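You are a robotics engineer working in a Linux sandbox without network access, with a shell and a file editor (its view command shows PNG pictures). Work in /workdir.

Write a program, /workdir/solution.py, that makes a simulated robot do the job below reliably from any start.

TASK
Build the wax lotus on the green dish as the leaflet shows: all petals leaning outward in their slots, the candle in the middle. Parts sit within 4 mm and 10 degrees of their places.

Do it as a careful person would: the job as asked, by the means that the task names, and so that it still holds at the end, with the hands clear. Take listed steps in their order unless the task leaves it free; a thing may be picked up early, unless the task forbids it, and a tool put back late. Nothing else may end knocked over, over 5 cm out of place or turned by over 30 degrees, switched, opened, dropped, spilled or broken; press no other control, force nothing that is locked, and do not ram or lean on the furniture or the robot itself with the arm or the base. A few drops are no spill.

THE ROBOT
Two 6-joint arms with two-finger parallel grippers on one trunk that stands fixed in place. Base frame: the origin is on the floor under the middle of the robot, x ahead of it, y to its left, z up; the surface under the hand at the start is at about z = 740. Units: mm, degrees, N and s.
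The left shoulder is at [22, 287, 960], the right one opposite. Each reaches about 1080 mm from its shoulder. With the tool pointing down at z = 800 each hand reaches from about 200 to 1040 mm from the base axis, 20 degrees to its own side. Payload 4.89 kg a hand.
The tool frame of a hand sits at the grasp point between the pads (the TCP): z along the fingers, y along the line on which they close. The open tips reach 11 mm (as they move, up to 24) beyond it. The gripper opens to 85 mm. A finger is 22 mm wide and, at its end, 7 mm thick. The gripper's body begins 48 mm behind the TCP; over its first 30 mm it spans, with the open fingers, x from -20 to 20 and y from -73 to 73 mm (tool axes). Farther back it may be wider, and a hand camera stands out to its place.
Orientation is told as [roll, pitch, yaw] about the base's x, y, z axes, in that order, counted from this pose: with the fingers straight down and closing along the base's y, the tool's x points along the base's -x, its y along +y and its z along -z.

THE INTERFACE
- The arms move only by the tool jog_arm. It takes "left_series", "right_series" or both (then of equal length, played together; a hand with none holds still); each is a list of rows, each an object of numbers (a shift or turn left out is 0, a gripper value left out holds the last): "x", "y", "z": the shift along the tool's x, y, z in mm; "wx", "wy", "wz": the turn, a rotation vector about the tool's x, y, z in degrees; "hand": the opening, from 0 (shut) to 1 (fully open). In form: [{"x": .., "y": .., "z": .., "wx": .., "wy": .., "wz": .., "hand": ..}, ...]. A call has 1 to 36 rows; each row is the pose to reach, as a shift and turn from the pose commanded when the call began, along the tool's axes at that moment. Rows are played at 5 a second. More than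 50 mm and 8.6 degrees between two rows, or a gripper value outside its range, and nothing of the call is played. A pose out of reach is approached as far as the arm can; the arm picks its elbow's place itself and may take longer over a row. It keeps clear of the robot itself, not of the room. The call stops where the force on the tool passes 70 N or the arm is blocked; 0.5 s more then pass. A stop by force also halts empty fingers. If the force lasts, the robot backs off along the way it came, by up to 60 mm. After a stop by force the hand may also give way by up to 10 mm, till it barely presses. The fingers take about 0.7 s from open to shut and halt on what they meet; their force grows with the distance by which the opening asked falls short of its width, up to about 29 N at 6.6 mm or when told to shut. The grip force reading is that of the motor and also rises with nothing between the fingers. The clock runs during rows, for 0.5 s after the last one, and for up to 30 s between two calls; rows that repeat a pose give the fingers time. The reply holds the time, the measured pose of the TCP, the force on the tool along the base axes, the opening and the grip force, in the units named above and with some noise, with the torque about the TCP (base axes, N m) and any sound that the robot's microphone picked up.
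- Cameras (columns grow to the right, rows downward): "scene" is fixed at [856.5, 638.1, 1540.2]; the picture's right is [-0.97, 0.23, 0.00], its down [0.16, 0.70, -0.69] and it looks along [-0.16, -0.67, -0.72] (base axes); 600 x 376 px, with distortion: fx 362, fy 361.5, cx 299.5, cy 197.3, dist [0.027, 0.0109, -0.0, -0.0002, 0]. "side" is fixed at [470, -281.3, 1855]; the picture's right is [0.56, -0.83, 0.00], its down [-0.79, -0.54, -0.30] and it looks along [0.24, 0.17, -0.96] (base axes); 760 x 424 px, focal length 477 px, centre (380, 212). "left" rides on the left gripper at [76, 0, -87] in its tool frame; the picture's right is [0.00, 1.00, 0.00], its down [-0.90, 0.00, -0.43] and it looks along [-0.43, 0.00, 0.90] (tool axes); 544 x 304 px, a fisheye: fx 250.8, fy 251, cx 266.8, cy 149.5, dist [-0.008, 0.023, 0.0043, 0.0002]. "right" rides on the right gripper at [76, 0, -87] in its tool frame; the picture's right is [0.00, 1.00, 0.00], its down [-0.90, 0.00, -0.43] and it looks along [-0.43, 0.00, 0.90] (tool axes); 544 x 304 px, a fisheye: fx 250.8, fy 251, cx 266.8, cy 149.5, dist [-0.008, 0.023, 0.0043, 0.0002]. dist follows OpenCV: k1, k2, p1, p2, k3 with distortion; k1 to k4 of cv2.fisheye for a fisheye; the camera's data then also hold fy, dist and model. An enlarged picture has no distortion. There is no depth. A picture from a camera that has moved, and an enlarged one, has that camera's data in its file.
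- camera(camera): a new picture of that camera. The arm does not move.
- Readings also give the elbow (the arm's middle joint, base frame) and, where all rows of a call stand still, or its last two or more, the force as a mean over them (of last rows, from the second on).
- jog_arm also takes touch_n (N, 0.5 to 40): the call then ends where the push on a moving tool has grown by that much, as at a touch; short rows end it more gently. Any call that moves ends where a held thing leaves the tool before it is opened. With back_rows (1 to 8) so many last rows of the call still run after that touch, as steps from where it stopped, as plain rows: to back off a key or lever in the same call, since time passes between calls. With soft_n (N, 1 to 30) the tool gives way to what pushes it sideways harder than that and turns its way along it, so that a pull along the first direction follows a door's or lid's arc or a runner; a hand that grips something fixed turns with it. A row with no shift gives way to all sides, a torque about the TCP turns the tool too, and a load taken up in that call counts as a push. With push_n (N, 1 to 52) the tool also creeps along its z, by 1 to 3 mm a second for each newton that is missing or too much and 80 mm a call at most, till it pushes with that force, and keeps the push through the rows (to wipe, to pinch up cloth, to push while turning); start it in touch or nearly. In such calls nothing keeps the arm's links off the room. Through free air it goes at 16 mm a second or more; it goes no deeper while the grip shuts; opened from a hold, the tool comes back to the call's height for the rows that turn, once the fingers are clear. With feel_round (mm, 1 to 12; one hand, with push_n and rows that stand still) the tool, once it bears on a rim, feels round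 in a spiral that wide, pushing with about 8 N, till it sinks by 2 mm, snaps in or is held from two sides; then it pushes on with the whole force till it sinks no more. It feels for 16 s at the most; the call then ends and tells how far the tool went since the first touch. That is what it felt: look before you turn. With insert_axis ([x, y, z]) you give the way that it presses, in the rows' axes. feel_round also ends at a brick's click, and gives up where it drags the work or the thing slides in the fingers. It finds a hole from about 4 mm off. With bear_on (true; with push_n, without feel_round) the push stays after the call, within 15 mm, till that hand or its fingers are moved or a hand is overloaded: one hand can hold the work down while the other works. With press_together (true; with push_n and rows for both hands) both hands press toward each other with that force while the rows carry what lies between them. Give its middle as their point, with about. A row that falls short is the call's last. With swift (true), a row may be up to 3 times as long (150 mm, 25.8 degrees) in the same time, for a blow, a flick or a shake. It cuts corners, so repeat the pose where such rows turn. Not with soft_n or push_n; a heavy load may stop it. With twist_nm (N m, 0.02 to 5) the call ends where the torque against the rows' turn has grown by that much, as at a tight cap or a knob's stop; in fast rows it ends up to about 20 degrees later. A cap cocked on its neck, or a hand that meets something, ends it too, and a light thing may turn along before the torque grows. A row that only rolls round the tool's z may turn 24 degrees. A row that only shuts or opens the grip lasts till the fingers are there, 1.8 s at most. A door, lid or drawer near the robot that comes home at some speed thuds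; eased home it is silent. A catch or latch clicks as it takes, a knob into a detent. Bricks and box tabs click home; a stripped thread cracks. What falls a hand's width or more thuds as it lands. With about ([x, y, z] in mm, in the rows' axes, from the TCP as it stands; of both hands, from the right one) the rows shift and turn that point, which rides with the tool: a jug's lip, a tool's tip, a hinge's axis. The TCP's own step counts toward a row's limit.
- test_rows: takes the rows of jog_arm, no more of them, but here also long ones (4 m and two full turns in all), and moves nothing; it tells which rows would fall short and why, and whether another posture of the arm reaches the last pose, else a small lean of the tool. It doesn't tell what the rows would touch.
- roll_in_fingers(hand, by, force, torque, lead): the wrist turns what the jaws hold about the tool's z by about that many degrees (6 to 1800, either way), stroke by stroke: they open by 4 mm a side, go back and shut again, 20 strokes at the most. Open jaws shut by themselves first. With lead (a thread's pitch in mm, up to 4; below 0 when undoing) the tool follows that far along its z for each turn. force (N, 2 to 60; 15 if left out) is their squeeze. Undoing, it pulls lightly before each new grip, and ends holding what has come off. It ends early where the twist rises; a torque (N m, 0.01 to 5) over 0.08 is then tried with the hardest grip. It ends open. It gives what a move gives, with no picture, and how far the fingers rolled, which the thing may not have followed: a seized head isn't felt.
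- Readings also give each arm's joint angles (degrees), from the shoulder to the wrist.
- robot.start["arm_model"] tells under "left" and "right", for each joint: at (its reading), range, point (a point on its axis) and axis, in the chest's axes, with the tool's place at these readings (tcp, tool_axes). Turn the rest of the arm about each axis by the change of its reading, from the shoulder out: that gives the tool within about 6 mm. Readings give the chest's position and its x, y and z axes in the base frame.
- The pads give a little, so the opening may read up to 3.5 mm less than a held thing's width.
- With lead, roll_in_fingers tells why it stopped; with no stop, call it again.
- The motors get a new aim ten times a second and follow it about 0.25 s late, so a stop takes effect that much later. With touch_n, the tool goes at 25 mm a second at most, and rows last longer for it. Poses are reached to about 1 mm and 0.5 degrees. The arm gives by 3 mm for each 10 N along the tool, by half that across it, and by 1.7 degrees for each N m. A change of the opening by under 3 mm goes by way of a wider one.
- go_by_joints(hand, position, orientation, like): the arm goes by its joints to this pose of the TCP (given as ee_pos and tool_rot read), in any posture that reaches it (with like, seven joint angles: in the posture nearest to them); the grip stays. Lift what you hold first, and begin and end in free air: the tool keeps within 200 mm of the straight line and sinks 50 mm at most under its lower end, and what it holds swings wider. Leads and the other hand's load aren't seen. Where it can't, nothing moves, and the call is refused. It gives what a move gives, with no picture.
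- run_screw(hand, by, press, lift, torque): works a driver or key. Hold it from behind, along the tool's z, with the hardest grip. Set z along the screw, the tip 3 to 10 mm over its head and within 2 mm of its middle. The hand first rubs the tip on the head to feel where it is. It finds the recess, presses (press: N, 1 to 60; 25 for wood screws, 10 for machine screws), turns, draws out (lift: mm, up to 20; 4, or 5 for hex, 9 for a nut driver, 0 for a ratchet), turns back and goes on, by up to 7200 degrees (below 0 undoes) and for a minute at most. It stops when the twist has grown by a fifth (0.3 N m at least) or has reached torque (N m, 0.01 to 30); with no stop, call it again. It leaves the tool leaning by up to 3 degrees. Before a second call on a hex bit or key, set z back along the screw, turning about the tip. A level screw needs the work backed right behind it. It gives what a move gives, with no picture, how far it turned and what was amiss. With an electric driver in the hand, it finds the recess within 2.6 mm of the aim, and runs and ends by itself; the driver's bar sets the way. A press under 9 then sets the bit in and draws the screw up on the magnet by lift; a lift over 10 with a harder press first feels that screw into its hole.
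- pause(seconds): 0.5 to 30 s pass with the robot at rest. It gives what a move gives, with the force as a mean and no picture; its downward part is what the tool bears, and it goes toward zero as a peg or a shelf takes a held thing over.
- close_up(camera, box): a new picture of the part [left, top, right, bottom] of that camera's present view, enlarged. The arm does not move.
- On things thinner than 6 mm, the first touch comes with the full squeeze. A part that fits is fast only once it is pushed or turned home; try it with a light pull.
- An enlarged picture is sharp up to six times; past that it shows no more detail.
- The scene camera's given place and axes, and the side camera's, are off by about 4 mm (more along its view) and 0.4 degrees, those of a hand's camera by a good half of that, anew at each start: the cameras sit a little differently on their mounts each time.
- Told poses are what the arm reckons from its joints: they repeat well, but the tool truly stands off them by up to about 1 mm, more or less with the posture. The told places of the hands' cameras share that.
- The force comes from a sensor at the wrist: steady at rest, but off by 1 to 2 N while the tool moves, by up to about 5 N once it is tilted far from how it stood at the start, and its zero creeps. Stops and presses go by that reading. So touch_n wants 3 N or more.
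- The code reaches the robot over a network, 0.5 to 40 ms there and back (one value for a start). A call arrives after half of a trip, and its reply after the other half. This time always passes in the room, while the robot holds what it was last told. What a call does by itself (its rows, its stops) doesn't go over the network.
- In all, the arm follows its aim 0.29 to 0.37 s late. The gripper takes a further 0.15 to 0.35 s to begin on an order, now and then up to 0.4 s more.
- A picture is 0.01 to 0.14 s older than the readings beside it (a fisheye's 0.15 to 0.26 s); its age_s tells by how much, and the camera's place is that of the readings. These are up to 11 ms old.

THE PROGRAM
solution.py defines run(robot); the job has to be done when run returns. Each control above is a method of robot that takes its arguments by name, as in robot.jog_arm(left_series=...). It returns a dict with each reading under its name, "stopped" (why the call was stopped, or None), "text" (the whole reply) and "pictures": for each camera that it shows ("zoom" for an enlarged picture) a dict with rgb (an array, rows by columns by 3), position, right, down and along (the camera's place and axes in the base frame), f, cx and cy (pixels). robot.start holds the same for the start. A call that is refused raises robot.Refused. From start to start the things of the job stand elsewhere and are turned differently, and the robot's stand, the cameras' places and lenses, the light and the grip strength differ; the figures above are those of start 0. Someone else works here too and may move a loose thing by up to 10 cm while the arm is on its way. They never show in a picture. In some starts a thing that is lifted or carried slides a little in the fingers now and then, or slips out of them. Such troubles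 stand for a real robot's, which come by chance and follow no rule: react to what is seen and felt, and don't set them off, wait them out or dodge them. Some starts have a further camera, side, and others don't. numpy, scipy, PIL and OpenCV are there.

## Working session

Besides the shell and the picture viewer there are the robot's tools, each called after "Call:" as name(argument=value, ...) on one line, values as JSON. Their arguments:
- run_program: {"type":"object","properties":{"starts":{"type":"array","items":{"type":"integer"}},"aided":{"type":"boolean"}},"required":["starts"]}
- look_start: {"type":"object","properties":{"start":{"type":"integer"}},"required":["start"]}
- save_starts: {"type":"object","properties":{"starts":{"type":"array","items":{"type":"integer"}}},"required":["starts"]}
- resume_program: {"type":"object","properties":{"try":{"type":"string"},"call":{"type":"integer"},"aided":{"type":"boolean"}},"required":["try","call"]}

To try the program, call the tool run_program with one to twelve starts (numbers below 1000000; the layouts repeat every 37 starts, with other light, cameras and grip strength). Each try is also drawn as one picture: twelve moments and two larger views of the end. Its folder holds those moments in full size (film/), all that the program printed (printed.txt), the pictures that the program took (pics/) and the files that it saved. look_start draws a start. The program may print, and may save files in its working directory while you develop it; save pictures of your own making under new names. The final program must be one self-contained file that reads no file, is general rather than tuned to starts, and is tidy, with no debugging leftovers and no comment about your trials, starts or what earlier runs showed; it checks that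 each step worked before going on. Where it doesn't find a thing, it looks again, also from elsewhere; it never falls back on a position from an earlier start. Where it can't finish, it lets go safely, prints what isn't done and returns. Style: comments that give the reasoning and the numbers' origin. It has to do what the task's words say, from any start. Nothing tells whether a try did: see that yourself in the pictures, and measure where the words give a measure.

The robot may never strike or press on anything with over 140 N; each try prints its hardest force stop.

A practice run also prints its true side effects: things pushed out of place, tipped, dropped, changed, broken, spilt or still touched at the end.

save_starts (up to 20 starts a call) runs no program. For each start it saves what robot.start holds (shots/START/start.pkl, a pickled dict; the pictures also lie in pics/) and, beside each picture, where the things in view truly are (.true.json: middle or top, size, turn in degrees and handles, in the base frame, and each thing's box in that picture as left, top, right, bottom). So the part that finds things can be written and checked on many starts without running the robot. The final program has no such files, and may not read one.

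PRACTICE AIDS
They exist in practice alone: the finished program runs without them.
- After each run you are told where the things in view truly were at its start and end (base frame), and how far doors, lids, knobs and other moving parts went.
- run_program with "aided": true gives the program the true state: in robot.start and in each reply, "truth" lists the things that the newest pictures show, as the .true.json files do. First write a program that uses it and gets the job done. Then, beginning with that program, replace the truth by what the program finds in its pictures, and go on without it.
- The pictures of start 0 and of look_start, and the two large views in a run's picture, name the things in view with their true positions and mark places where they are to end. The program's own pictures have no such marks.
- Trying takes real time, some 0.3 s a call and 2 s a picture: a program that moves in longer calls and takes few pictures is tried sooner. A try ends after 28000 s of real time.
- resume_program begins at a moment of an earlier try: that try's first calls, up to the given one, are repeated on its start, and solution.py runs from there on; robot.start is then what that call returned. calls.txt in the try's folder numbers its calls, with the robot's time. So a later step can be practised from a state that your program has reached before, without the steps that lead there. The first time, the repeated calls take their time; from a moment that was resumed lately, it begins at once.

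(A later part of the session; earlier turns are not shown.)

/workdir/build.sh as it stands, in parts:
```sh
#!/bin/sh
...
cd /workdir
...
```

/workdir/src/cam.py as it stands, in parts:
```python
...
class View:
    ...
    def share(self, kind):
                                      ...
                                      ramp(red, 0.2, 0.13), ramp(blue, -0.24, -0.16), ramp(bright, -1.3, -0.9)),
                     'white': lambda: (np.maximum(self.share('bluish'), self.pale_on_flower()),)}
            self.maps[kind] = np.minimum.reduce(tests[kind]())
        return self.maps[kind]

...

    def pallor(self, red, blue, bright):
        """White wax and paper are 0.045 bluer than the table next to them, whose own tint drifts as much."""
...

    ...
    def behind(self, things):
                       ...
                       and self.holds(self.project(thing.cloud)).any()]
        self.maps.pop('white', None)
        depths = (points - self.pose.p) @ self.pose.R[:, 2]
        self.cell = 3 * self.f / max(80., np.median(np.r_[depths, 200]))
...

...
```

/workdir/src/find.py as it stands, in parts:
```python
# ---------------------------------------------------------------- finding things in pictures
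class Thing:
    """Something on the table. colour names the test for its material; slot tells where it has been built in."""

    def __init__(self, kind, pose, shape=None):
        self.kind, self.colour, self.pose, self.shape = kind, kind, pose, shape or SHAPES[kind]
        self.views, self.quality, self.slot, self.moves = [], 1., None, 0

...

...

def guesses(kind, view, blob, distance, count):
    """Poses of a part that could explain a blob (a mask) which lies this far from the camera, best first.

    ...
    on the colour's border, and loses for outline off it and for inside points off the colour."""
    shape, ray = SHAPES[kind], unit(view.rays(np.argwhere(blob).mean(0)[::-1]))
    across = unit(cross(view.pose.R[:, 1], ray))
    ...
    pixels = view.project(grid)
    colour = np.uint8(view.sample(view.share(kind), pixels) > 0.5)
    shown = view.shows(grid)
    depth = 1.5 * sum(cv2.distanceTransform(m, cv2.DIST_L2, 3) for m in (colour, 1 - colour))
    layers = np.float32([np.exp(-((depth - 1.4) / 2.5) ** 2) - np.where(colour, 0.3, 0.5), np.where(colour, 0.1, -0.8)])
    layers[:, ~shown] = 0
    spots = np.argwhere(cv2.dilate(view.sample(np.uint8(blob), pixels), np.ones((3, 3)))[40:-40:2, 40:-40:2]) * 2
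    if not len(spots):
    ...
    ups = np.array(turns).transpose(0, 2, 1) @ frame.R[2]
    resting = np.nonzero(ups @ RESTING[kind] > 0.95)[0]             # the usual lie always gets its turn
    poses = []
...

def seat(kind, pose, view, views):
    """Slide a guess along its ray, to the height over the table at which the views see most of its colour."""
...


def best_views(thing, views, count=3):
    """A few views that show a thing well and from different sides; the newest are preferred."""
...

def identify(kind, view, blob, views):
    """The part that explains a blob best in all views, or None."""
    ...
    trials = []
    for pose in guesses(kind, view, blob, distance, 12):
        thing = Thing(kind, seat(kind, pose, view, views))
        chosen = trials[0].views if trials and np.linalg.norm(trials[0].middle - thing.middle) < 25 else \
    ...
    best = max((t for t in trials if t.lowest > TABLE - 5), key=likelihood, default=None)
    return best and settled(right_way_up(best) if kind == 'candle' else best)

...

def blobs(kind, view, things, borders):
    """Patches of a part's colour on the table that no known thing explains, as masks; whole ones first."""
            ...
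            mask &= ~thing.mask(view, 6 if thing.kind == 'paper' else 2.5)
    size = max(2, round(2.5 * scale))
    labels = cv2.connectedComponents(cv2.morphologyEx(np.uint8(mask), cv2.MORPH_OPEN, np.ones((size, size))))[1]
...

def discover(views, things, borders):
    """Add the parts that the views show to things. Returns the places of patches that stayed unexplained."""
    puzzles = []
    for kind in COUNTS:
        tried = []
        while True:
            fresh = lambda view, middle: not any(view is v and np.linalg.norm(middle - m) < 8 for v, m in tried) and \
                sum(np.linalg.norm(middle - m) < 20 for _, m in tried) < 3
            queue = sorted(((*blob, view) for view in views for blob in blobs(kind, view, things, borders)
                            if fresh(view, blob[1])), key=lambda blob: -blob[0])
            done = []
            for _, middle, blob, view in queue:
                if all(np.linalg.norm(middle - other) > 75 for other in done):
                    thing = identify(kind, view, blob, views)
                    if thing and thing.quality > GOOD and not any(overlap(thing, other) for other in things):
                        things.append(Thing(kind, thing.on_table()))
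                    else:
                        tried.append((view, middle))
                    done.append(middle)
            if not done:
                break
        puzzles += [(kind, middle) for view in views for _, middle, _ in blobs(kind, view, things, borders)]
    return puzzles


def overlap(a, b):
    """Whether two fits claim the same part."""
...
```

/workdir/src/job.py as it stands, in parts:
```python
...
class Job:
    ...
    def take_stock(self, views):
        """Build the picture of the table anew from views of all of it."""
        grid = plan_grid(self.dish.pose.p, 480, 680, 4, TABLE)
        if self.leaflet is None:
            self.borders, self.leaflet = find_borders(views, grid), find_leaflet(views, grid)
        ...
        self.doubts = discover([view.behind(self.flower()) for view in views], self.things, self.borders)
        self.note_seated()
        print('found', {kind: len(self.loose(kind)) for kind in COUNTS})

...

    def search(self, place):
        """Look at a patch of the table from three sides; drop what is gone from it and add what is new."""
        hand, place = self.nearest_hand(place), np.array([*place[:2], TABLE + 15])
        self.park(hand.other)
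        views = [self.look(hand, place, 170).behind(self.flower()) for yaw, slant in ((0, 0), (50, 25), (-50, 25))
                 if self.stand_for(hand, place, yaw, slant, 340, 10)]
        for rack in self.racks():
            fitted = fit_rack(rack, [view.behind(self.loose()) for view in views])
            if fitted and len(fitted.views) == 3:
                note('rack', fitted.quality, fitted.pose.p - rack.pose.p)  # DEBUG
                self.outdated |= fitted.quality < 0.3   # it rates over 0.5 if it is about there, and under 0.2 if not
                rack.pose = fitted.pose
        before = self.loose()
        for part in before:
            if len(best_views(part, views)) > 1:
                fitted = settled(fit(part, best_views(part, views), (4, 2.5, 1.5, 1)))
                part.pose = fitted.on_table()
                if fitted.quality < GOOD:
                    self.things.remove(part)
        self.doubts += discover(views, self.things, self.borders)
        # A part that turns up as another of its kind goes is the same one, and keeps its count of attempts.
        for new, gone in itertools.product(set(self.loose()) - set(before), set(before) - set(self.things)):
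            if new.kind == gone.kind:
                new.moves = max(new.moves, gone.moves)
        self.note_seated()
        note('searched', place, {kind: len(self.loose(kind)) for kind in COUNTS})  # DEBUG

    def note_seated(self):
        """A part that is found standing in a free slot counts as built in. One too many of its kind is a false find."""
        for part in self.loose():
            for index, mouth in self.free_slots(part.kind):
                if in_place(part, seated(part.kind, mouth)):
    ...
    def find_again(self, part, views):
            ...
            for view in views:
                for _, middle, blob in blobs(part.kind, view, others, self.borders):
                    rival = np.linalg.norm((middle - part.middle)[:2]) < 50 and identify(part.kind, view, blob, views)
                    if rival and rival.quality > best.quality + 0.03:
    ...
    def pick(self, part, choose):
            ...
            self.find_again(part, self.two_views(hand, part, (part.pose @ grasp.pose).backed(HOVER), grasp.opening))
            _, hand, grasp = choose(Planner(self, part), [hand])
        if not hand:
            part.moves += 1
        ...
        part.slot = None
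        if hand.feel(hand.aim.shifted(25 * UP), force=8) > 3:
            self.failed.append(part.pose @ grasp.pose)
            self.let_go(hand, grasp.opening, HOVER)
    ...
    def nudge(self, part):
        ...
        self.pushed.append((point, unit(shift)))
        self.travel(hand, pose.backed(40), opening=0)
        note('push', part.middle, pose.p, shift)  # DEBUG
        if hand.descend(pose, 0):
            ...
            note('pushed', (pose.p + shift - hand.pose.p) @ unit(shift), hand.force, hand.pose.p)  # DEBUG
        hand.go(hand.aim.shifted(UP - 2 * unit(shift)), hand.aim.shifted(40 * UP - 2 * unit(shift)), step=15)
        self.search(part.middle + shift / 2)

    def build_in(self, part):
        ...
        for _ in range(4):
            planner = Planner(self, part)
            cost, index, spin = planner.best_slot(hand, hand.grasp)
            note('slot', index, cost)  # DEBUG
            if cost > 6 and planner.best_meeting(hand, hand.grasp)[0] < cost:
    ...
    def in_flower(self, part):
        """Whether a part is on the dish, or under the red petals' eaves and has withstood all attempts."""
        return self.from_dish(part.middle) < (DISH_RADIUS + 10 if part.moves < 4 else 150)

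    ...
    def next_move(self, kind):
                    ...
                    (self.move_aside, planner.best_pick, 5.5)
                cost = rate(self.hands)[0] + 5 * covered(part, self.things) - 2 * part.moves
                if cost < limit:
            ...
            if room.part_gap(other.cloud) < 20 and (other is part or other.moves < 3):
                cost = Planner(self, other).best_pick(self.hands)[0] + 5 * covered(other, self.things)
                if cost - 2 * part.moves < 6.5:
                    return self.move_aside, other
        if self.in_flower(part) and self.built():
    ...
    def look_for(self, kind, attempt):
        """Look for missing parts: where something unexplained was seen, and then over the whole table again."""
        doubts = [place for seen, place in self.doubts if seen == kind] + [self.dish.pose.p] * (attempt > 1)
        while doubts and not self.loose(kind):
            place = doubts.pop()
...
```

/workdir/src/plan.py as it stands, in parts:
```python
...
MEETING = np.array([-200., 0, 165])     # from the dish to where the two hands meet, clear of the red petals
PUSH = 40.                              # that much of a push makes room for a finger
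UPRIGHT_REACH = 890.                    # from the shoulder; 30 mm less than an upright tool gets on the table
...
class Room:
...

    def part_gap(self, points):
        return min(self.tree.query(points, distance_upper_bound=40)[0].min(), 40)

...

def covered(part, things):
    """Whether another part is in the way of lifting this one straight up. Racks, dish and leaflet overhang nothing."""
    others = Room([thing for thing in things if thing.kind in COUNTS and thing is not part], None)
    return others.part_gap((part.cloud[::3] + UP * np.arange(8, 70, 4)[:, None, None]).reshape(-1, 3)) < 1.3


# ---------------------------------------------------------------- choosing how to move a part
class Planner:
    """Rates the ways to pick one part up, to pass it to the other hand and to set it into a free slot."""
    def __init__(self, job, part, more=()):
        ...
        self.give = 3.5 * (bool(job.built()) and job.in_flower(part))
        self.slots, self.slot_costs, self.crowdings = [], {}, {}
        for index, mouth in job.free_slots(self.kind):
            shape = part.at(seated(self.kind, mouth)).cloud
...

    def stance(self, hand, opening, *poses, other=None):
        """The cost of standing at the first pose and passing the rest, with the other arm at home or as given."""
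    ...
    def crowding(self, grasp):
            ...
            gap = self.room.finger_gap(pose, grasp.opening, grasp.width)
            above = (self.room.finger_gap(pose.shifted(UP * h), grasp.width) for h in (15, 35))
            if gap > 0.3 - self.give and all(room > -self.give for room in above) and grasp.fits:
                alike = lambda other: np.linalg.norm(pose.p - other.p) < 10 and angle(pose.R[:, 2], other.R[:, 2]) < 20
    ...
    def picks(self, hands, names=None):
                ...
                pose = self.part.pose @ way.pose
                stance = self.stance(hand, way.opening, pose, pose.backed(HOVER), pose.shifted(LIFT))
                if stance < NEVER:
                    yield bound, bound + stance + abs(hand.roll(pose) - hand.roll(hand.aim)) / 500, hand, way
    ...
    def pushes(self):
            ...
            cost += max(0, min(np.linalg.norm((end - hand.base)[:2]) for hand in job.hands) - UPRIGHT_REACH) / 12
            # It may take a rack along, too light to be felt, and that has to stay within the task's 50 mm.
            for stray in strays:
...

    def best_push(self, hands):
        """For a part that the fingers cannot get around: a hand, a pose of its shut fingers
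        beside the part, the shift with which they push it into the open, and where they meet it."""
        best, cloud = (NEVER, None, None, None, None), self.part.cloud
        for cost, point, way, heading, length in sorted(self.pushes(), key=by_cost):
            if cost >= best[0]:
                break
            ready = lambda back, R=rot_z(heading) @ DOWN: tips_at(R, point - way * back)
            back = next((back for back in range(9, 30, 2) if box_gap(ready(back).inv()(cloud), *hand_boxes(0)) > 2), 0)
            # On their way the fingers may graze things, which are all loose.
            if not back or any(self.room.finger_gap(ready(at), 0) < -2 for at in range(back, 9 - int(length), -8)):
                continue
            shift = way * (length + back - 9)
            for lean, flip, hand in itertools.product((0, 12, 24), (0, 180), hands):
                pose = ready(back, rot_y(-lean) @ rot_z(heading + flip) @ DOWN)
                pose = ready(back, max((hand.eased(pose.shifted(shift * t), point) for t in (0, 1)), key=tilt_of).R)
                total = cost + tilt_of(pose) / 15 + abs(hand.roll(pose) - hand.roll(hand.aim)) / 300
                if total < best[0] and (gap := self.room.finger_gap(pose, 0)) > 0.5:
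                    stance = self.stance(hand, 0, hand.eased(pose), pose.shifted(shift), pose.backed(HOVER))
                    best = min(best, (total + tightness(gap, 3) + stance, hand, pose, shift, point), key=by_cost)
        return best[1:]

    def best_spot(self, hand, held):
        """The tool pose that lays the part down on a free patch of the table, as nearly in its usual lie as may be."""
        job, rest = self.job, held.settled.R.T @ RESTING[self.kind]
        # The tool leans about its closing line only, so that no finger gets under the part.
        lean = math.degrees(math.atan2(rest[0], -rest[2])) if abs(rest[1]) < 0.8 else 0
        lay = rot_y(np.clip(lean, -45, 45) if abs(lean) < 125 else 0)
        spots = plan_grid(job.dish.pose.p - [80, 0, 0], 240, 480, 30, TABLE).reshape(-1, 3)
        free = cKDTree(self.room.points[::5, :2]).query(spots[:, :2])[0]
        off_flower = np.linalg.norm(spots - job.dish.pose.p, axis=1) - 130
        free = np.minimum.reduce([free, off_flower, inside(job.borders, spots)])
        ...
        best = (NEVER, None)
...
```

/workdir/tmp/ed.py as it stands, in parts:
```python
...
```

View /workdir/tmp/o.png

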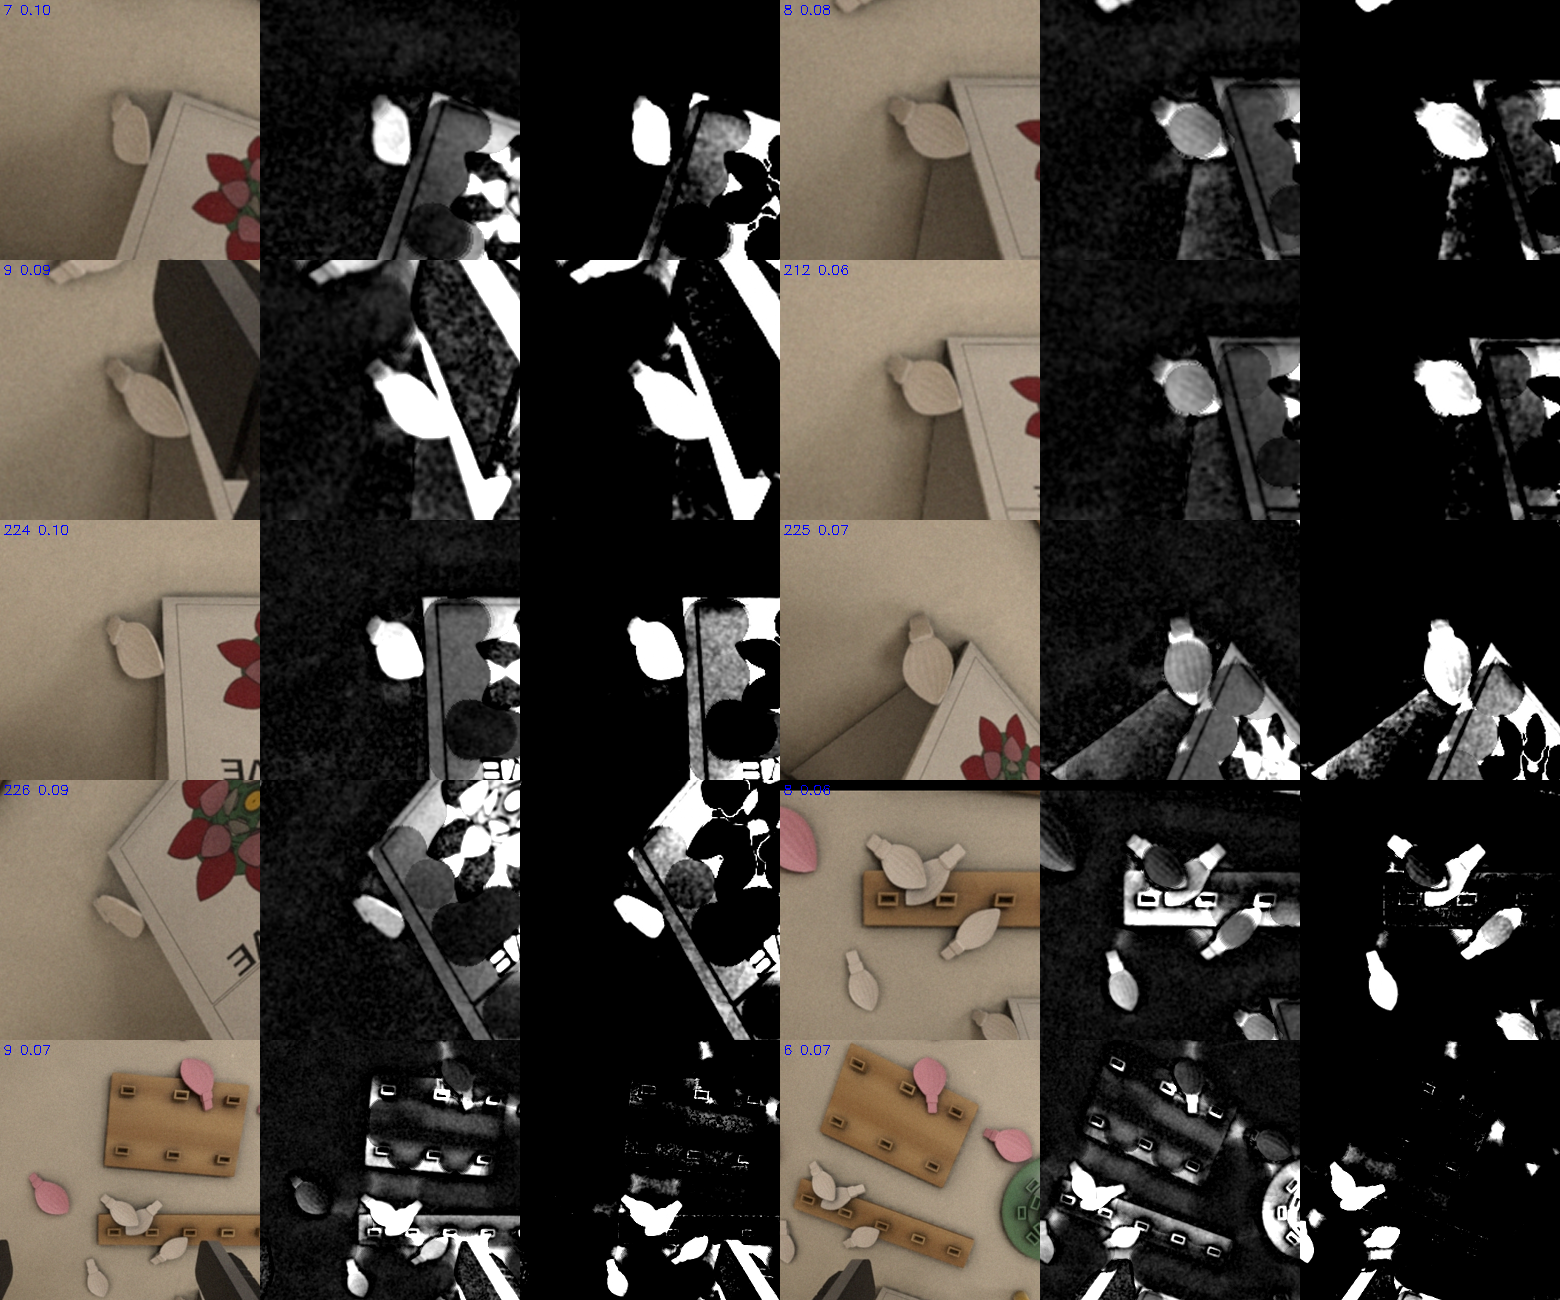

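```bash
cd /workdir; cat > tmp/e17.py <<'EOF'
from ed import *
sub('cam','''                     'white': lambda: (np.maximum(self.share('bluish'), self.pale_on_flower()),)}
''','''                     'white': lambda: (np.maximum(self.share('bluish'), self.pale_on_flower()),),
                     'lit': lambda: (np.maximum(self.share('white'), self.pale_in_shade(bright)),)}
''')
sub('cam','''    def pallor(self''','''    def pale_in_shade(self, bright):
        """A white petal that leans is still lighter than its own shadow, and too narrow to hold a 50 mm disc."""
        size = 2 * round(25 * self.scale(self.lift(self.centre, TABLE)) * 136 / self.size[0]) + 1
        small = cv2.resize(bright, (136, 136), interpolation=cv2.INTER_AREA)
        shade = cv2.morphologyEx(small, cv2.MORPH_OPEN, cv2.getStructuringElement(cv2.MORPH_ELLIPSE, (size, size)))
        return ramp(bright - cv2.resize(shade, tuple(self.size)), 0.08, 0.2) * ramp(self.share('pale'), 0, 0.6)

    def pallor(self''')
sub('cam','''        self.maps.pop('white', None)
''','''        self.maps = {key: image for key, image in self.maps.items() if key not in ('white', 'lit')}
''')
sub('find','''class Thing:
    """Something on the table. colour names the test for its material; slot tells where it has been built in."""

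    def __init__(self, kind, pose, shape=None):
        self.kind, self.colour, self.pose, self.shape = kind, kind, pose, shape or SHAPES[kind]
''','''def kind_of(colour):
    return 'white' if colour == 'lit' else colour


class Thing:
    """Something on the table. colour names the test for its material; slot tells where it has been built in."""

    def __init__(self, colour, pose, shape=None):
        self.kind, self.colour, self.pose, self.shape = kind_of(colour), colour, pose, shape or SHAPES[kind_of(colour)]
''')
sub('find','def guesses(kind, view,','def guesses(colour, view,')
sub('find','''    shape, ray = SHAPES[kind], unit(view.rays(''','''    shape, ray = SHAPES[kind_of(colour)], unit(view.rays(''')
sub('find','''    colour = np.uint8(view.sample(view.share(kind), pixels) > 0.5)
    shown = view.shows(grid)
    depth = 1.5 * sum(cv2.distanceTransform(m, cv2.DIST_L2, 3) for m in (colour, 1 - colour))
    layers = np.float32([np.exp(-((depth - 1.4) / 2.5) ** 2) - np.where(colour, 0.3, 0.5), np.where(colour, 0.1, -0.8)])
    layers[:, ~shown] = 0
''','''    mask = np.uint8(view.sample(view.share(colour), pixels) > 0.5)
    depth = 1.5 * sum(cv2.distanceTransform(m, cv2.DIST_L2, 3) for m in (mask, 1 - mask))
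    layers = np.float32([np.exp(-((depth - 1.4) / 2.5) ** 2) - np.where(mask, 0.3, 0.5), np.where(mask, 0.1, -0.8)])
    layers[:, ~view.shows(grid)] = 0
''')
sub('find','''    resting = np.nonzero(ups @ RESTING[kind] > 0.95)[0]             # the''','''    resting = np.nonzero(ups @ RESTING[kind_of(colour)] > 0.95)[0]  # the''')
between('find','def seat(kind','def best_views','''def seat(thing, view, views):
    """Slide a guess along its ray, to the height over the table at which the views see most of its colour."""
    few, ray = thing.pose(thing.shape.few), unit(thing.middle - view.pose.p)
    heights = np.arange(0, 76, 3.)
    shifts = (TABLE + heights - thing.lowest)[:, None] / ray[2] * ray
    seen = sum(each.sample(each.share(thing.colour), each.project(few + shifts[:, None])).mean(1) for each in views)
    return thing.at(thing.pose.shifted(shifts[np.argmax(seen - heights / 1000)]))


''')
sub('find','def identify(kind, view, blob, views):','def identify(colour, view, blob, views):')
sub('find','''    for pose in guesses(kind, view, blob, distance, 12):
        thing = Thing(kind, seat(kind, pose, view, views))''','''    for pose in guesses(colour, view, blob, distance, 12):
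        thing = seat(Thing(colour, pose), view, views)''')
sub('find',"return best and settled(right_way_up(best) if kind == 'candle' else best)","return best and settled(right_way_up(best) if colour == 'candle' else best)")
between('find','def blobs(kind','    size = max(2, round(2.5','''def blobs(colour, view, things, borders):
    """Patches of a part's colour on the table that no known thing explains: (how well it shows, place, mask)."""
    scale = view.scale(view.lift(view.centre, TABLE))
    mask = view.share(colour) > 0.5
    for thing in things:
        if thing.kind == kind_of(colour) or (thing.kind, colour) == ('red', 'pink'):
            mask &= ~thing.mask(view, 2.5)
        elif thing.kind == 'paper' and colour != 'lit':
            mask &= ~thing.mask(view, 6)
    if colour == 'lit':                                 # keeps what leans on the leaflet's stand, but not the card
        mask[mask] = view.shows(view.meet(np.argwhere(mask)[:, ::-1]), 0)
''')
between('find','def discover(','def overlap','''def discover(views, things, borders):
    """Add the parts that the views show to things. Returns the places of patches that stayed unexplained."""
    puzzles = []
    for colour in (*COUNTS, 'lit'):
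        tried = []
        fresh = lambda view, middle: not any(view is v and np.linalg.norm(middle - m) < 8 for v, m in tried) and \\
            sum(np.linalg.norm(middle - m) < 20 for _, m in tried) < 3
        # The last test takes gaps between things for white wax too, so it is used only while a petal is missing.
        while colour != 'lit' or sum(thing.kind == 'white' for thing in things) < COUNTS['white']:
            patches = [(*blob, view) for view in views for blob in blobs(colour, view, things, borders)]
            done = []
            for _, middle, blob, view in sorted(patches, key=lambda patch: -patch[0]):
                if fresh(view, middle) and all(np.linalg.norm(middle - other) > 75 for other in done):
                    thing = identify(colour, view, blob, views)
                    if thing and thing.quality > GOOD and not any(overlap(thing, other) for other in things):
                        things.append(Thing(colour, thing.on_table()))
                    else:
                        tried.append((view, middle))
                    done.append(middle)
            if not done:
                puzzles += [(kind_of(colour), middle) for _, middle, _, _ in patches]
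                break
    return puzzles


''')
sub('job','blobs(part.kind, view, others, self.borders):','blobs(part.colour, view, others, self.borders):')
sub('job','''                    rival = np.linalg.norm((middle - part.middle)[:2]) < 50 and identify(part.kind, view, blob, views)''',
'''                    rival = math.dist(middle[:2], part.middle[:2]) < 50 and identify(part.colour, view, blob, views)''')
# search: occlusion, viewpoints, counts of attempts
between('job','    def search(self, place):','    def note_seated','''    def search(self, place):
        """Look at a patch of the table from three sides; drop what is gone from it and add what is new."""
        hand, place = self.nearest_hand(place), np.array([*place[:2], TABLE + 15])
        self.park(hand.other)
        sides = ((0, 0), (50, 25), (-50, 25))
        if self.built() and 60 < self.from_dish(place) < 150:
            # To see under the red petals, look inward; the leaflet leaves no room to do that from the far side.
            x, y, _ = self.dish.pose.p - place
            inward = np.clip(math.degrees(math.atan2(y, x)), -80, 80)
            sides = ((inward, 15), (inward + 30, 38), (inward - 30, 38))
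        views = [self.look(hand, place, 170) for yaw, slant in sides if self.stand_for(hand, place, yaw, slant, 340, 10)]
        before = self.loose()
        for rack in self.racks():
            fitted = fit_rack(rack, [view.behind(self.flower() + before) for view in views])
            if fitted and len(fitted.views) == 3:
                note('rack', fitted.quality, fitted.pose.p - rack.pose.p)  # DEBUG
                self.outdated |= fitted.quality < 0.3   # it rates over 0.5 if it is about there, and under 0.2 if not
                rack.pose = fitted.pose
        views = [view.behind(self.flower()) for view in views]
        for part in before:
            if len(best_views(part, views)) > 1:
                fitted = settled(fit(part, best_views(part, views), (4, 2.5, 1.5, 1)))
                part.pose = fitted.on_table()
                if fitted.quality < GOOD:
                    self.things.remove(part)
        self.doubts += discover(views, self.things, self.borders)
        self.note_finds(before)
        note('searched', place, {kind: len(self.loose(kind)) for kind in COUNTS})  # DEBUG

''')
sub('job','''    def note_seated(self):
        """A part that is found standing in a free slot counts as built in. One too many of its kind is a false find."""
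        for part in self.loose():
''','''    def note_finds(self, before):
        """A part that turns up near where one of its kind has gone is that one, and keeps its count of attempts.

        One that stands in a free slot counts as built in, and one too many of its kind is a false find."""
        for new, gone in itertools.product(set(self.loose()) - set(before), set(before) - set(self.things)):
            if new.kind == gone.kind and math.dist(new.middle, gone.middle) < 2 * PUSH:
                new.moves = max(new.moves, gone.moves)
        for part in self.loose():
''')
sub('job','''        grid = plan_grid(self.dish.pose.p, 480, 680, 4, TABLE)
''','''        grid, before = plan_grid(self.dish.pose.p, 480, 680, 4, TABLE), self.loose()
''')
sub('job','''        self.note_seated()
        print('found\'''','''        self.note_finds(before)
        print('found\'''')
EOF
cd tmp && python e17.py; cd ..; ./build.sh final; python tmp/lint.py; cat > tmp/t3.py <<'EOF'
from rl import *
L=Log('020_start25')
ims=[];labs=[]
for ids in ([5,6,7,8,9,10,16,17,18,19,20,21],[224,225,226],[210,211,212,213,214]):
    job=L.job(max(ids[0],22));sc=leaflet_screen(job.leaflet)
    V=[L.view(i) for i in ids]
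    for v in V:
        if len(v.screens)<3: v.screens.append(sc)
        v.behind(job.flower())
    n=len(job.things);t0=time.time();pz=discover(V,job.things,job.borders)
    print(ids[0],round(time.time()-t0,1),[(k,m.round()) for k,m in pz])
    for t in job.things[n:]:
        f=fit(t,best_views(t,V),(1,));print('  ',t.colour,t.middle,t.pose.R[2],t.lowest,f.quality,job.leaflet.pose.inv()(t.cloud)[:,1].max())
        for v in f.views: ims.append(draw(v,[t],60,260));labs.append(str(v.id))
        P=Planner(job,t);c,h,g=P.best_pick(job.hands);print('   pick',c,g and g.name,g and tilt_of(t.pose@g.pose));c,h,g=P.best_plan(job.hands);print('   plan',c,g and g.name)
        t0=time.time();r=P.best_push(job.hands);print('   push',r[2:],r[1] and tilt_of(r[1]),time.time()-t0)
grid(ims,6,'/workdir/tmp/o.png',labels=labs)
EOF
python tmp/t3.py
```

```text
2283 solution.py
once: ['__matmul__', '__call__', 'run']
rim_score {'inside'}
long [1791]
5 16.0 [('white', array([ 944., -226.,  755.]))]
   lit [ 937.2 -215.2  783.4] [ 0.1 -0.9 -0.5] 758.2156445460369 0.6261474787719337 -192.6848061158548
   pick 1.2002445654610665 edges 31.766302243971378
   plan 5.039879032767666 edges
   push (array([-47. ,  17.1,   0. ]), array([ 946.3, -235.6,  753.4])) 24.000000000000004 22.42685031890869
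224 3.8 []
   lit [ 933.7 -223.8  771. ] [-0.  -0.3  0.9] 740.0 0.7866847330911346 -209.87454878513702
   pick 0.8159789017522373 edges 21.078608346522742
   plan inf None
   push (array([-53.2,   9.4,   0. ]), array([ 942.6, -241.7,  747.4])) 24.000000000000004 24.591855764389038
   lit [829.1   2.7 758.4] [ 0.8 -0.6 -0.1] 743.6965899231687 0.5669012062842751 31.49747844146585
   pick inf None None
   plan inf None
   push (array([-14. ,  24.2,   0. ]), array([828.5, -20.3, 747.4])) 0.0 31.330057382583618
210 6.8 [('white', array([ 946., -226.,  755.]))]
   lit [ 933.2 -224.2  771.9] [ 0.  -0.4  0.9] 741.3052498527044 0.7911700481001924 -209.18994071541266
   pick 0.5992117964648334 edges 18.95879031816894
   plan inf None
   push (array([-53.2,   9.4,   0. ]), array([ 942.1, -242. ,  747.4])) 24.000000000000004 25.05404567718506Traceback (most recent call last):
  File "/workdir/tmp/t3.py", line 13, in <module>
    f=fit(t,best_views(t,V),(1,));print('  ',t.colour,t.middle,t.pose.R[2],t.lowest,f.quality,job.leaflet.pose.inv()(t.cloud)[:,1].max())
  File "<string>", line 803, in fit
  File "<string>", line 449, in solve
  File "<string>", line 796, in misses
ValueError: need at least one array to concatenate
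```

View /workdir/tmp/o.png

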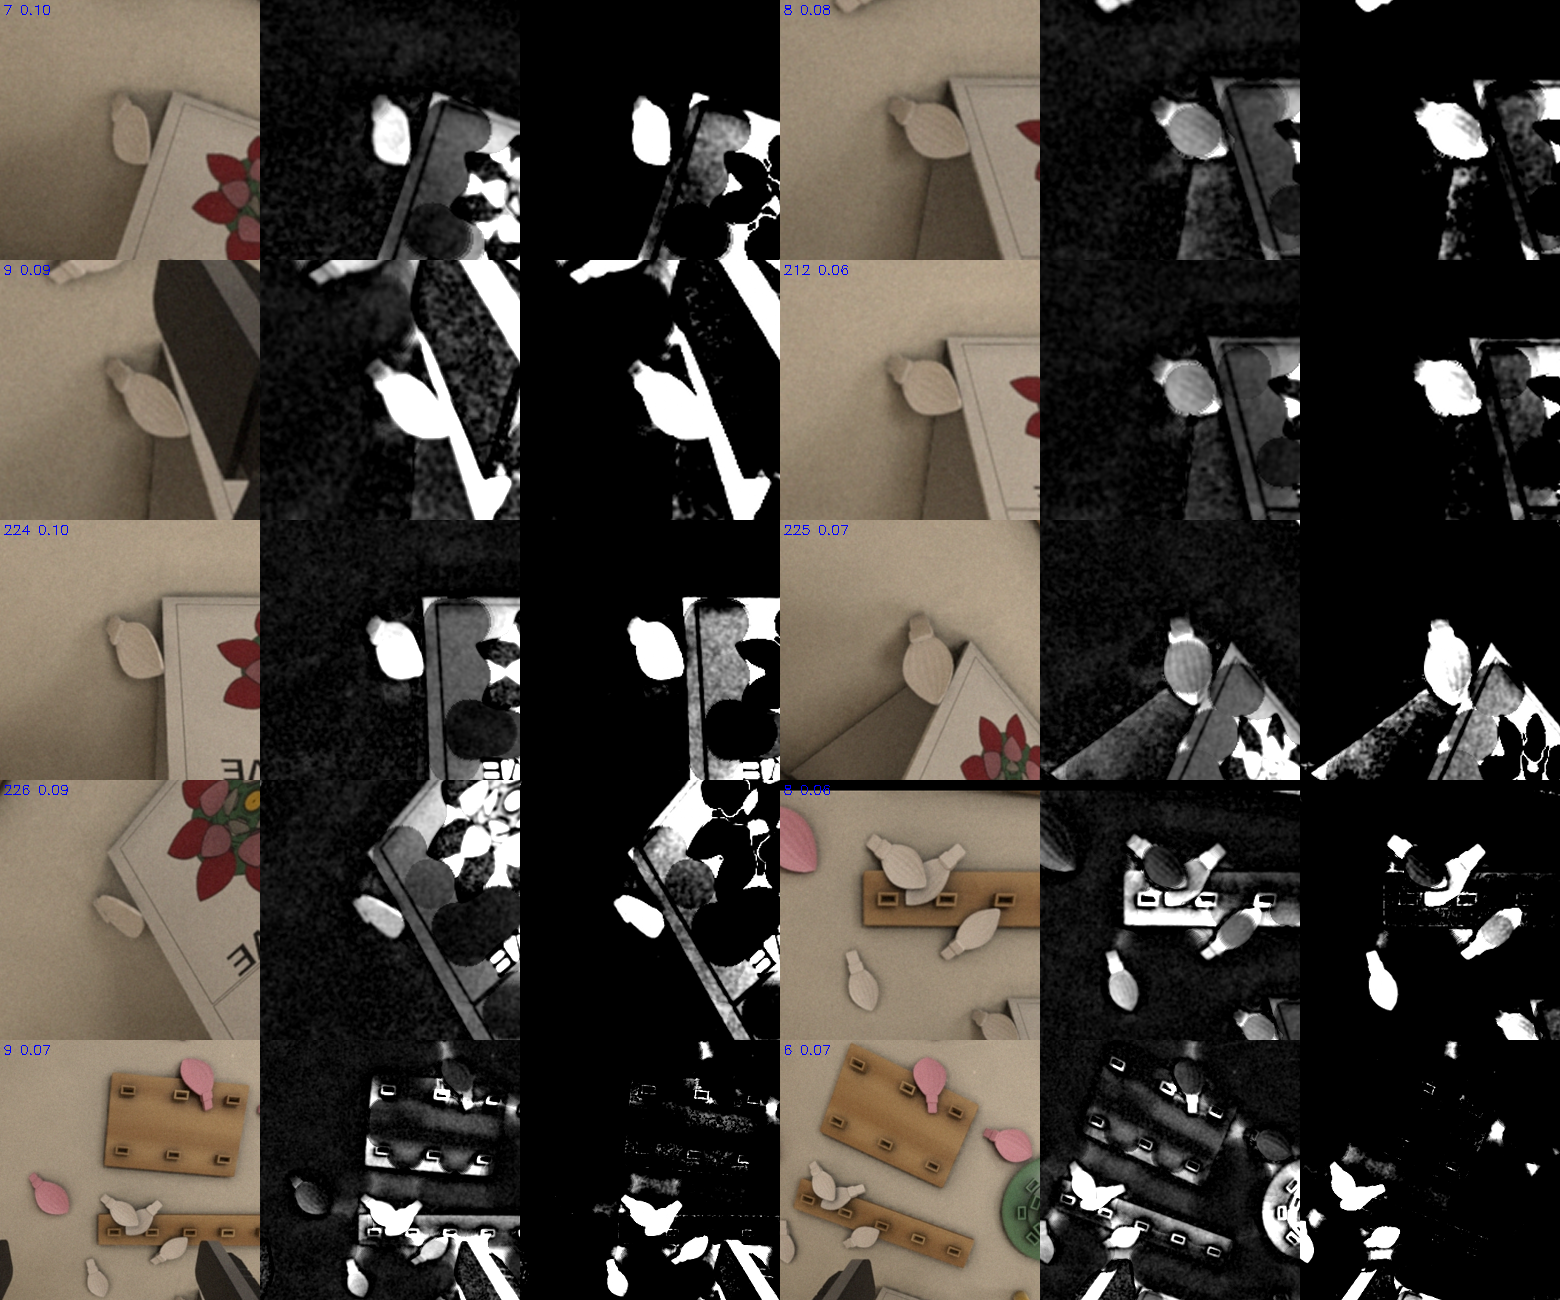

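```bash
cd /workdir; cat > tmp/e18.py <<'EOF'
from ed import *
sub('find','''        tried = []
        fresh''','''        tried, least = [], GOOD + 0.11 * (colour == 'lit')
        fresh''')
sub('find','if thing and thing.quality > GOOD and not any(overlap','if thing and thing.quality > least and not any(overlap')
sub('find','''        # The last test takes gaps between things for white wax too, so it is used only while a petal is missing.''',
'''        # The last test takes gaps between things for wax too: it needs a better fit, and a petal has to be missing.''')
sub('job','''        views = [self.look(hand, place, 170) for yaw, slant in sides if self.stand_for(hand, place, yaw, slant, 340, 10)]''',
'''        views = [self.look(hand, place, 170) for side in sides if self.stand_for(hand, place, *side, 340, 10)]''')
between('plan','''
def covered(part, things):''','''
# ---------------------------------------------------------------- choosing''','''
def covered(part, things):
    """Whether another part is in the way of lifting this one straight up. Racks, dish and leaflet overhang nothing."""
    others = [thing for thing in things if thing.kind in COUNTS and math.dist(thing.middle, part.middle) < 150]
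    column = (part.cloud[::3] + UP * np.arange(8, 70, 4)[:, None, None]).reshape(-1, 3)
    return Room([thing for thing in others if thing is not part], None).part_gap(column, 2) < 1.3

''')
sub('plan','''    def part_gap(self, points):
        return min(self.tree.query(points, distance_upper_bound=40)[0].min(), 40)''','''    def part_gap(self, points, most=40):
        return min(self.tree.query(points, distance_upper_bound=most)[0].min(), most)''')
sub('plan','''        self.slots, self.slot_costs, self.crowdings = [], {}, {}
''','''        self.out = self.way_out(job.built() + list(more))
        self.hindrance = 5 * covered(part.at(part.pose.shifted(self.out)), others)
        self.slots, self.slot_costs, self.crowdings = [], {}, {}
''')
sub('plan','''    def stance(self, hand''','''    def way_out(self, petals):
        """The shortest shift, 2 mm off the table, that takes the part out from under these petals; else none."""
        part, few, best = self.part, self.part.cloud[::3], np.zeros(3)
        if part.slot is None and covered(part, petals):
            wedged, longest = self.room.nearness(few, 2.5), 90
            for bearing in range(0, 360, 15):
                for length in range(6, longest, 6):
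                    shift = rot_z(bearing) @ [length, 0, 2]
                    if self.room.nearness(few + shift, 2.5) > wedged + 0.002:
                        break
                    # The last step is a margin for the errors of both poses.
                    if not covered(part.at(part.pose.shifted(shift * (1 - 6 / length))), petals):
                        best, longest = shift, length
                        break
        return best

    def stance(self, hand''')
sub('plan','''            above = (self.room.finger_gap(pose.shifted(UP * h), grasp.width) for h in (15, 35))
            if gap > 0.3 - self.give and all(room > -self.give for room in above) and grasp.fits:''',
'''            way = [self.out / 2, self.out] * bool(self.out.any()) + [self.out + 15 * UP, self.out + 35 * UP]
            after = (self.room.finger_gap(pose.shifted(shift), grasp.width) for shift in way)
            if gap > 0.3 - self.give and all(room > -self.give for room in after) and grasp.fits:''')
sub('plan','''pose.backed(HOVER), pose.shifted(LIFT))
                if stance''','''pose.backed(HOVER), pose.shifted(self.out + LIFT))
                if stance''')
sub('job','5 * covered(part, self.things)','planner.hindrance')
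sub('job','''                cost = Planner(self, other).best_pick(self.hands)[0] + 5 * covered(other, self.things)
                if cost - 2 * part.moves < 6.5:
''','''                planner = Planner(self, other)
                if planner.best_pick(self.hands)[0] + planner.hindrance - 2 * part.moves < 6.5:
''')
sub('job','''            _, hand, grasp = choose(Planner(self, part), [hand])
''','''            planner = Planner(self, part)
            _, hand, grasp = choose(planner, [hand])
''')
sub('job','''        if hand.feel(hand.aim.shifted(25 * UP), force=8) > 3:
''','''        if planner.out.any():
            note('out', planner.out)  # DEBUG
            hand.feel(hand.aim.shifted(planner.out), force=5)
        if hand.feel(hand.aim.shifted(25 * UP), force=8) > 3:
''')
EOF
cd tmp && python e18.py; cd ..; ./build.sh final; python tmp/lint.py; cat > tmp/mc.py <<'EOF'
from rl import *
import os
L=Log('020_start22');job=L.job(170)
part=min(job.loose('pink'),key=lambda p:job.from_dish(p.middle))
def rep(part):
    t0=time.time();P=Planner(job,part);c,h,g=P.best_pick(job.hands);d=part.middle-job.dish.pose.p
    s=f'{part.kind} r{job.from_dish(part.middle):.0f} b{math.degrees(math.atan2(d[1],d[0])):.0f} out{P.out[:2].round()} hin{P.hindrance} pick {c:.1f} {g and g.name} t{g and round(tilt_of(part.pose@g.pose))} {time.time()-t0:.0f}s'
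    if c+P.hindrance>7 and os.environ.get('PUSH'):
        t0=time.time();r=P.best_push(job.hands);s+=f' PUSH {r[2]} {r[1] and round(tilt_of(r[1]))} {time.time()-t0:.0f}s'
    print(s,flush=True)
rep(part);job.things.remove(part)
job.things=[t for t in job.things if t.kind!='white']
rng=np.random.default_rng(int(sys.argv[1]));n=0
while n<int(sys.argv[2]):
    kind=rng.choice(['pink','white']);up=RESTING[kind];R=rot_z(rng.uniform(0,360))@turn(unit(cross(up,UP))*angle(up,UP))
    t=Thing(kind,Pose(R));p=job.dish.pose.p+rot_z(rng.uniform(0,360))@[rng.uniform(95,135),0,0]
    t.pose=t.pose.shifted(p-[*t.middle[:2],t.lowest])
    if Room(job.things,job.borders).part_gap(t.cloud)<1.6: continue
    job.things.append(t);rep(t);job.things.remove(t);n+=1
EOF
timeout 550 python tmp/mc.py 0 30
```

```text
2306 solution.py
once: ['__matmul__', '__call__', 'run']
rim_score {'inside'}
long []
pink r101 b-106 out[ -0. -42.] hin0 pick inf None tNone 1s
white r119 b-31 out[  3. -12.] hin0 pick inf None tNone 1s
white r128 b-23 out[12.  0.] hin0 pick inf None tNone 0s
pink r120 b-127 out[-17.  -5.] hin0 pick 6.7 collar t23 2s
pink r134 b-1 out[0. 0.] hin0 pick 5.0 collar t12 2s
pink r111 b-112 out[-41. -11.] hin0 pick inf None tNone 2s
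white r116 b-100 out[ 26. -15.] hin0 pick inf None tNone 1s
white r131 b141 out[0. 0.] hin0 pick inf None tNone 0s
pink r130 b86 out[0. 0.] hin0 pick 5.9 collar t29 1s
white r97 b83 out[ 8. 29.] hin0 pick inf None tNone 1s
white r99 b131 out[-8. 29.] hin0 pick inf None tNone 0s
white r133 b159 out[ 3. 12.] hin0 pick 5.7 ends t0 0s
white r120 b153 out[-15.  26.] hin0 pick 7.5 collar t9 1s
pink r125 b166 out[-17.  17.] hin0 pick 4.3 collar t20 1s
white r126 b-169 out[0. 0.] hin0 pick 6.4 ends t0 0s
pink r132 b-104 out[0. 0.] hin0 pick inf None tNone 1s
white r134 b54 out[0. 0.] hin0 pick 1.8 edges t1 0s
white r129 b24 out[12.  0.] hin0 pick 2.7 edges t1 0s
white r134 b155 out[0. 0.] hin0 pick inf None tNone 0s
white r127 b-161 out[-16.   9.] hin0 pick inf None tNone 1s
pink r128 b149 out[ 3. 12.] hin0 pick 2.1 edges t32 1s
white r121 b28 out[15. 26.] hin0 pick 1.6 collar t1 0s
pink r126 b-8 out[12.  0.] hin0 pick inf None tNone 1s
pink r130 b97 out[12.  3.] hin0 pick 4.2 collar t23 1s
white r135 b124 out[0. 0.] hin0 pick 1.9 collar t1 0s
white r130 b66 out[ 5. 17.] hin0 pick 2.2 collar t1 0s
white r102 b-103 out[-18. -31.] hin0 pick inf None tNone 1s
pink r117 b-32 out[30.  0.] hin0 pick inf None tNone 1s
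white r116 b-171 out[-15.  26.] hin0 pick inf None tNone 0s
white r118 b-7 out[0. 0.] hin0 pick inf None tNone 0s
pink r122 b68 out[ 0. 30.] hin0 pick 4.5 collar t12 2s
```

```bash
cd /workdir; cat > tmp/e19.py <<'EOF'
from ed import *
sub('plan','''PUSH = 40. ''','''EAVES = 150.                            # red petals reach 115 mm from the dish's middle; beyond this, fingers pass them
PUSH = 40. ''')
sub('plan','''            # It may take a rack along''','''            cost += max(0, EAVES - job.from_dish(end)) / 4 * bool(job.built())
            # It may take a rack along''')
between('plan','    def best_push(','    def best_spot','''    def best_push(self, hands):
        """For a part that the fingers cannot get around: a hand, a pose of its shut fingers
        beside the part, the shift with which they push it into the open, and where they meet it."""
        # The tool leans toward the robot for the sake of reach, and any way to get under the red petals.
        leans = [(0, 0), (180, 12), (180, 24)]
        if self.job.built() and self.job.from_dish(self.part.middle) < EAVES:
            leans += itertools.product(range(0, 360, 30), (20, 35, 50))
        leans = [(tilt / 15, turn(rot_z(bearing) @ [0, tilt, 0])) for bearing, tilt in leans]
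        # Fingers that lean far over the part would pin it down.
        options = [(cost + extra, lean, point, way, *rest) for cost, point, way, *rest in self.pushes()
                   for extra, lean in leans if lean[:, 2] @ way < 0.42]
        best, cloud = (NEVER, None, None, None, None), self.part.cloud
        for cost, lean, point, way, heading, length in sorted(options, key=by_cost):
            if cost >= best[0]:
                break
            # A quick test comes first: the fingers, 14 mm thick, around their middle line.
            spine = point + lean[:, 2] * np.c_[8:80:8]
            if self.room.part_gap(np.concatenate([spine + way * at for at in (-10, 0, length - 10)]), 5) < 5:
                continue
            axes = lean @ rot_z(heading) @ DOWN
            ready = lambda back, R=axes: tips_at(R, point - way * back)
            back = next((at for at in range(9, 30, 2) if box_gap(ready(at).inv()(cloud), *hand_boxes(0)) > 2), 0)
            # On their way the fingers may graze things, which are all loose.
            if not back or any(self.room.finger_gap(ready(at), 0) < -2 for at in range(back, 9 - int(length), -8)):
                continue
            shift = way * (length + back - 9)
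            for R, hand in itertools.product((axes, axes @ FLIP.R), hands):
                eased = max((hand.eased(ready(back, R).shifted(shift * t), point) for t in (0, 1)), key=tilt_of)
                pose = ready(back, eased.R)
                total = cost + angle(R[:, 2], pose.R[:, 2]) / 15 + abs(hand.roll(pose) - hand.roll(hand.aim)) / 300
                if total < best[0] and (gap := self.room.finger_gap(pose, 0)) > 0.5:
                    stance = self.stance(hand, 0, hand.eased(pose), pose.shifted(shift), pose.backed(HOVER))
                    best = min(best, (total + tightness(gap, 3) + stance, hand, pose, shift, point), key=by_cost)
        return best[1:]

''')
sub('job','''        self.travel(hand, pose.backed(40), opening=0)
''','''        self.travel(hand, pose.backed(HOVER), opening=0)
        hand.go(pose.backed(36), step=30)
''')
sub('job','''        hand.go(hand.aim.shifted(UP - 2 * unit(shift)), hand.aim.shifted(40 * UP - 2 * unit(shift)), step=15)
''','''        free = hand.aim.shifted(UP - 2 * unit(shift))
        hand.go(free, free.backed(80), step=15)
''')
sub('job','60 < self.from_dish(place) < 150','60 < self.from_dish(place) < EAVES')
sub('job','if part.moves < 4 else 150)','if part.moves < 6 else EAVES)')
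sub('job','''        doubts = [place for seen, place in self.doubts if seen == kind] + [self.dish.pose.p] * (attempt > 1)
''','''        around = [self.dish.pose([0, 0, 0]), *(self.dish.pose.p + rot_z(a) @ [105, 0, 0] for a in (50, -50, 180, 115, -115))]
        doubts = around * (attempt == 2) + [place for seen, place in self.doubts if seen == kind]
''')
sub('job','''        around = [self.dish.pose([0, 0, 0]), *(self.dish.pose.p + rot_z(a) @ [105, 0, 0] for a in (50, -50, 180, 115, -115))]
''','''        around = self.dish.pose.p + [0 * UP, *(rot_z(bearing) @ [105, 0, 0] for bearing in (50, -50, 180, 115, -115))]
''')
sub('job','doubts = around * (attempt == 2) +','doubts = list(around) * (attempt % 3 == 2) +')
sub('job','''"""Look for missing parts: where something unexplained was seen, and then over the whole table again."""''',
'''"""Look for missing parts: where something unexplained was seen, in and under the flower, and everywhere."""''')
EOF
cd tmp && python e19.py; cd ..; ./build.sh final; python tmp/lint.py; PUSH=1 timeout 570 python tmp/mc.py 0 24 | grep PUSH
```

```text
2324 solution.py
once: ['__matmul__', '__call__', 'run']
rim_score {'inside'}
long []
pink r101 b-106 out[ -0. -42.] hin0 pick inf None tNone 1s PUSH [-21.  -36.4   0. ] 50 60s
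white r119 b-31 out[  3. -12.] hin0 pick inf None tNone 1s PUSH [17.3 10.   0. ] 35 25s
white r128 b-23 out[12.  0.] hin0 pick inf None tNone 0s PUSH [26.  0.  0.] 35 30s
pink r111 b-112 out[-41. -11.] hin0 pick inf None tNone 2s PUSH [-39.4  -6.9   0. ] 35 12s
white r116 b-100 out[ 26. -15.] hin0 pick inf None tNone 0s PUSH [-45.1 -16.4   0. ] 35 4s
white r131 b141 out[0. 0.] hin0 pick inf None tNone 0s PUSH [-34.6 -20.    0. ] 20 12s
white r97 b83 out[ 8. 29.] hin0 pick inf None tNone 1s PUSH [-30.6  25.7   0. ] 35 8s
white r99 b131 out[-8. 29.] hin0 pick inf None tNone 1s PUSH [ 0. 40.  0.] 50 5s
white r120 b153 out[-15.  26.] hin0 pick 7.5 collar t9 1s PUSH [-45.1 -16.4   0. ] 35 6s
pink r132 b-104 out[0. 0.] hin0 pick inf None tNone 1s PUSH [-46.   0.   0.] 20 1s
white r134 b155 out[0. 0.] hin0 pick inf None tNone 0s PUSH [-32.1 -38.3   0. ] 12 2s
white r127 b-161 out[-16.   9.] hin0 pick inf None tNone 1s PUSH [-25.7  30.6   0. ] 20 7s
pink r126 b-8 out[12.  0.] hin0 pick inf None tNone 1s PUSH [ -0. -48.   0.] 0 70s
```

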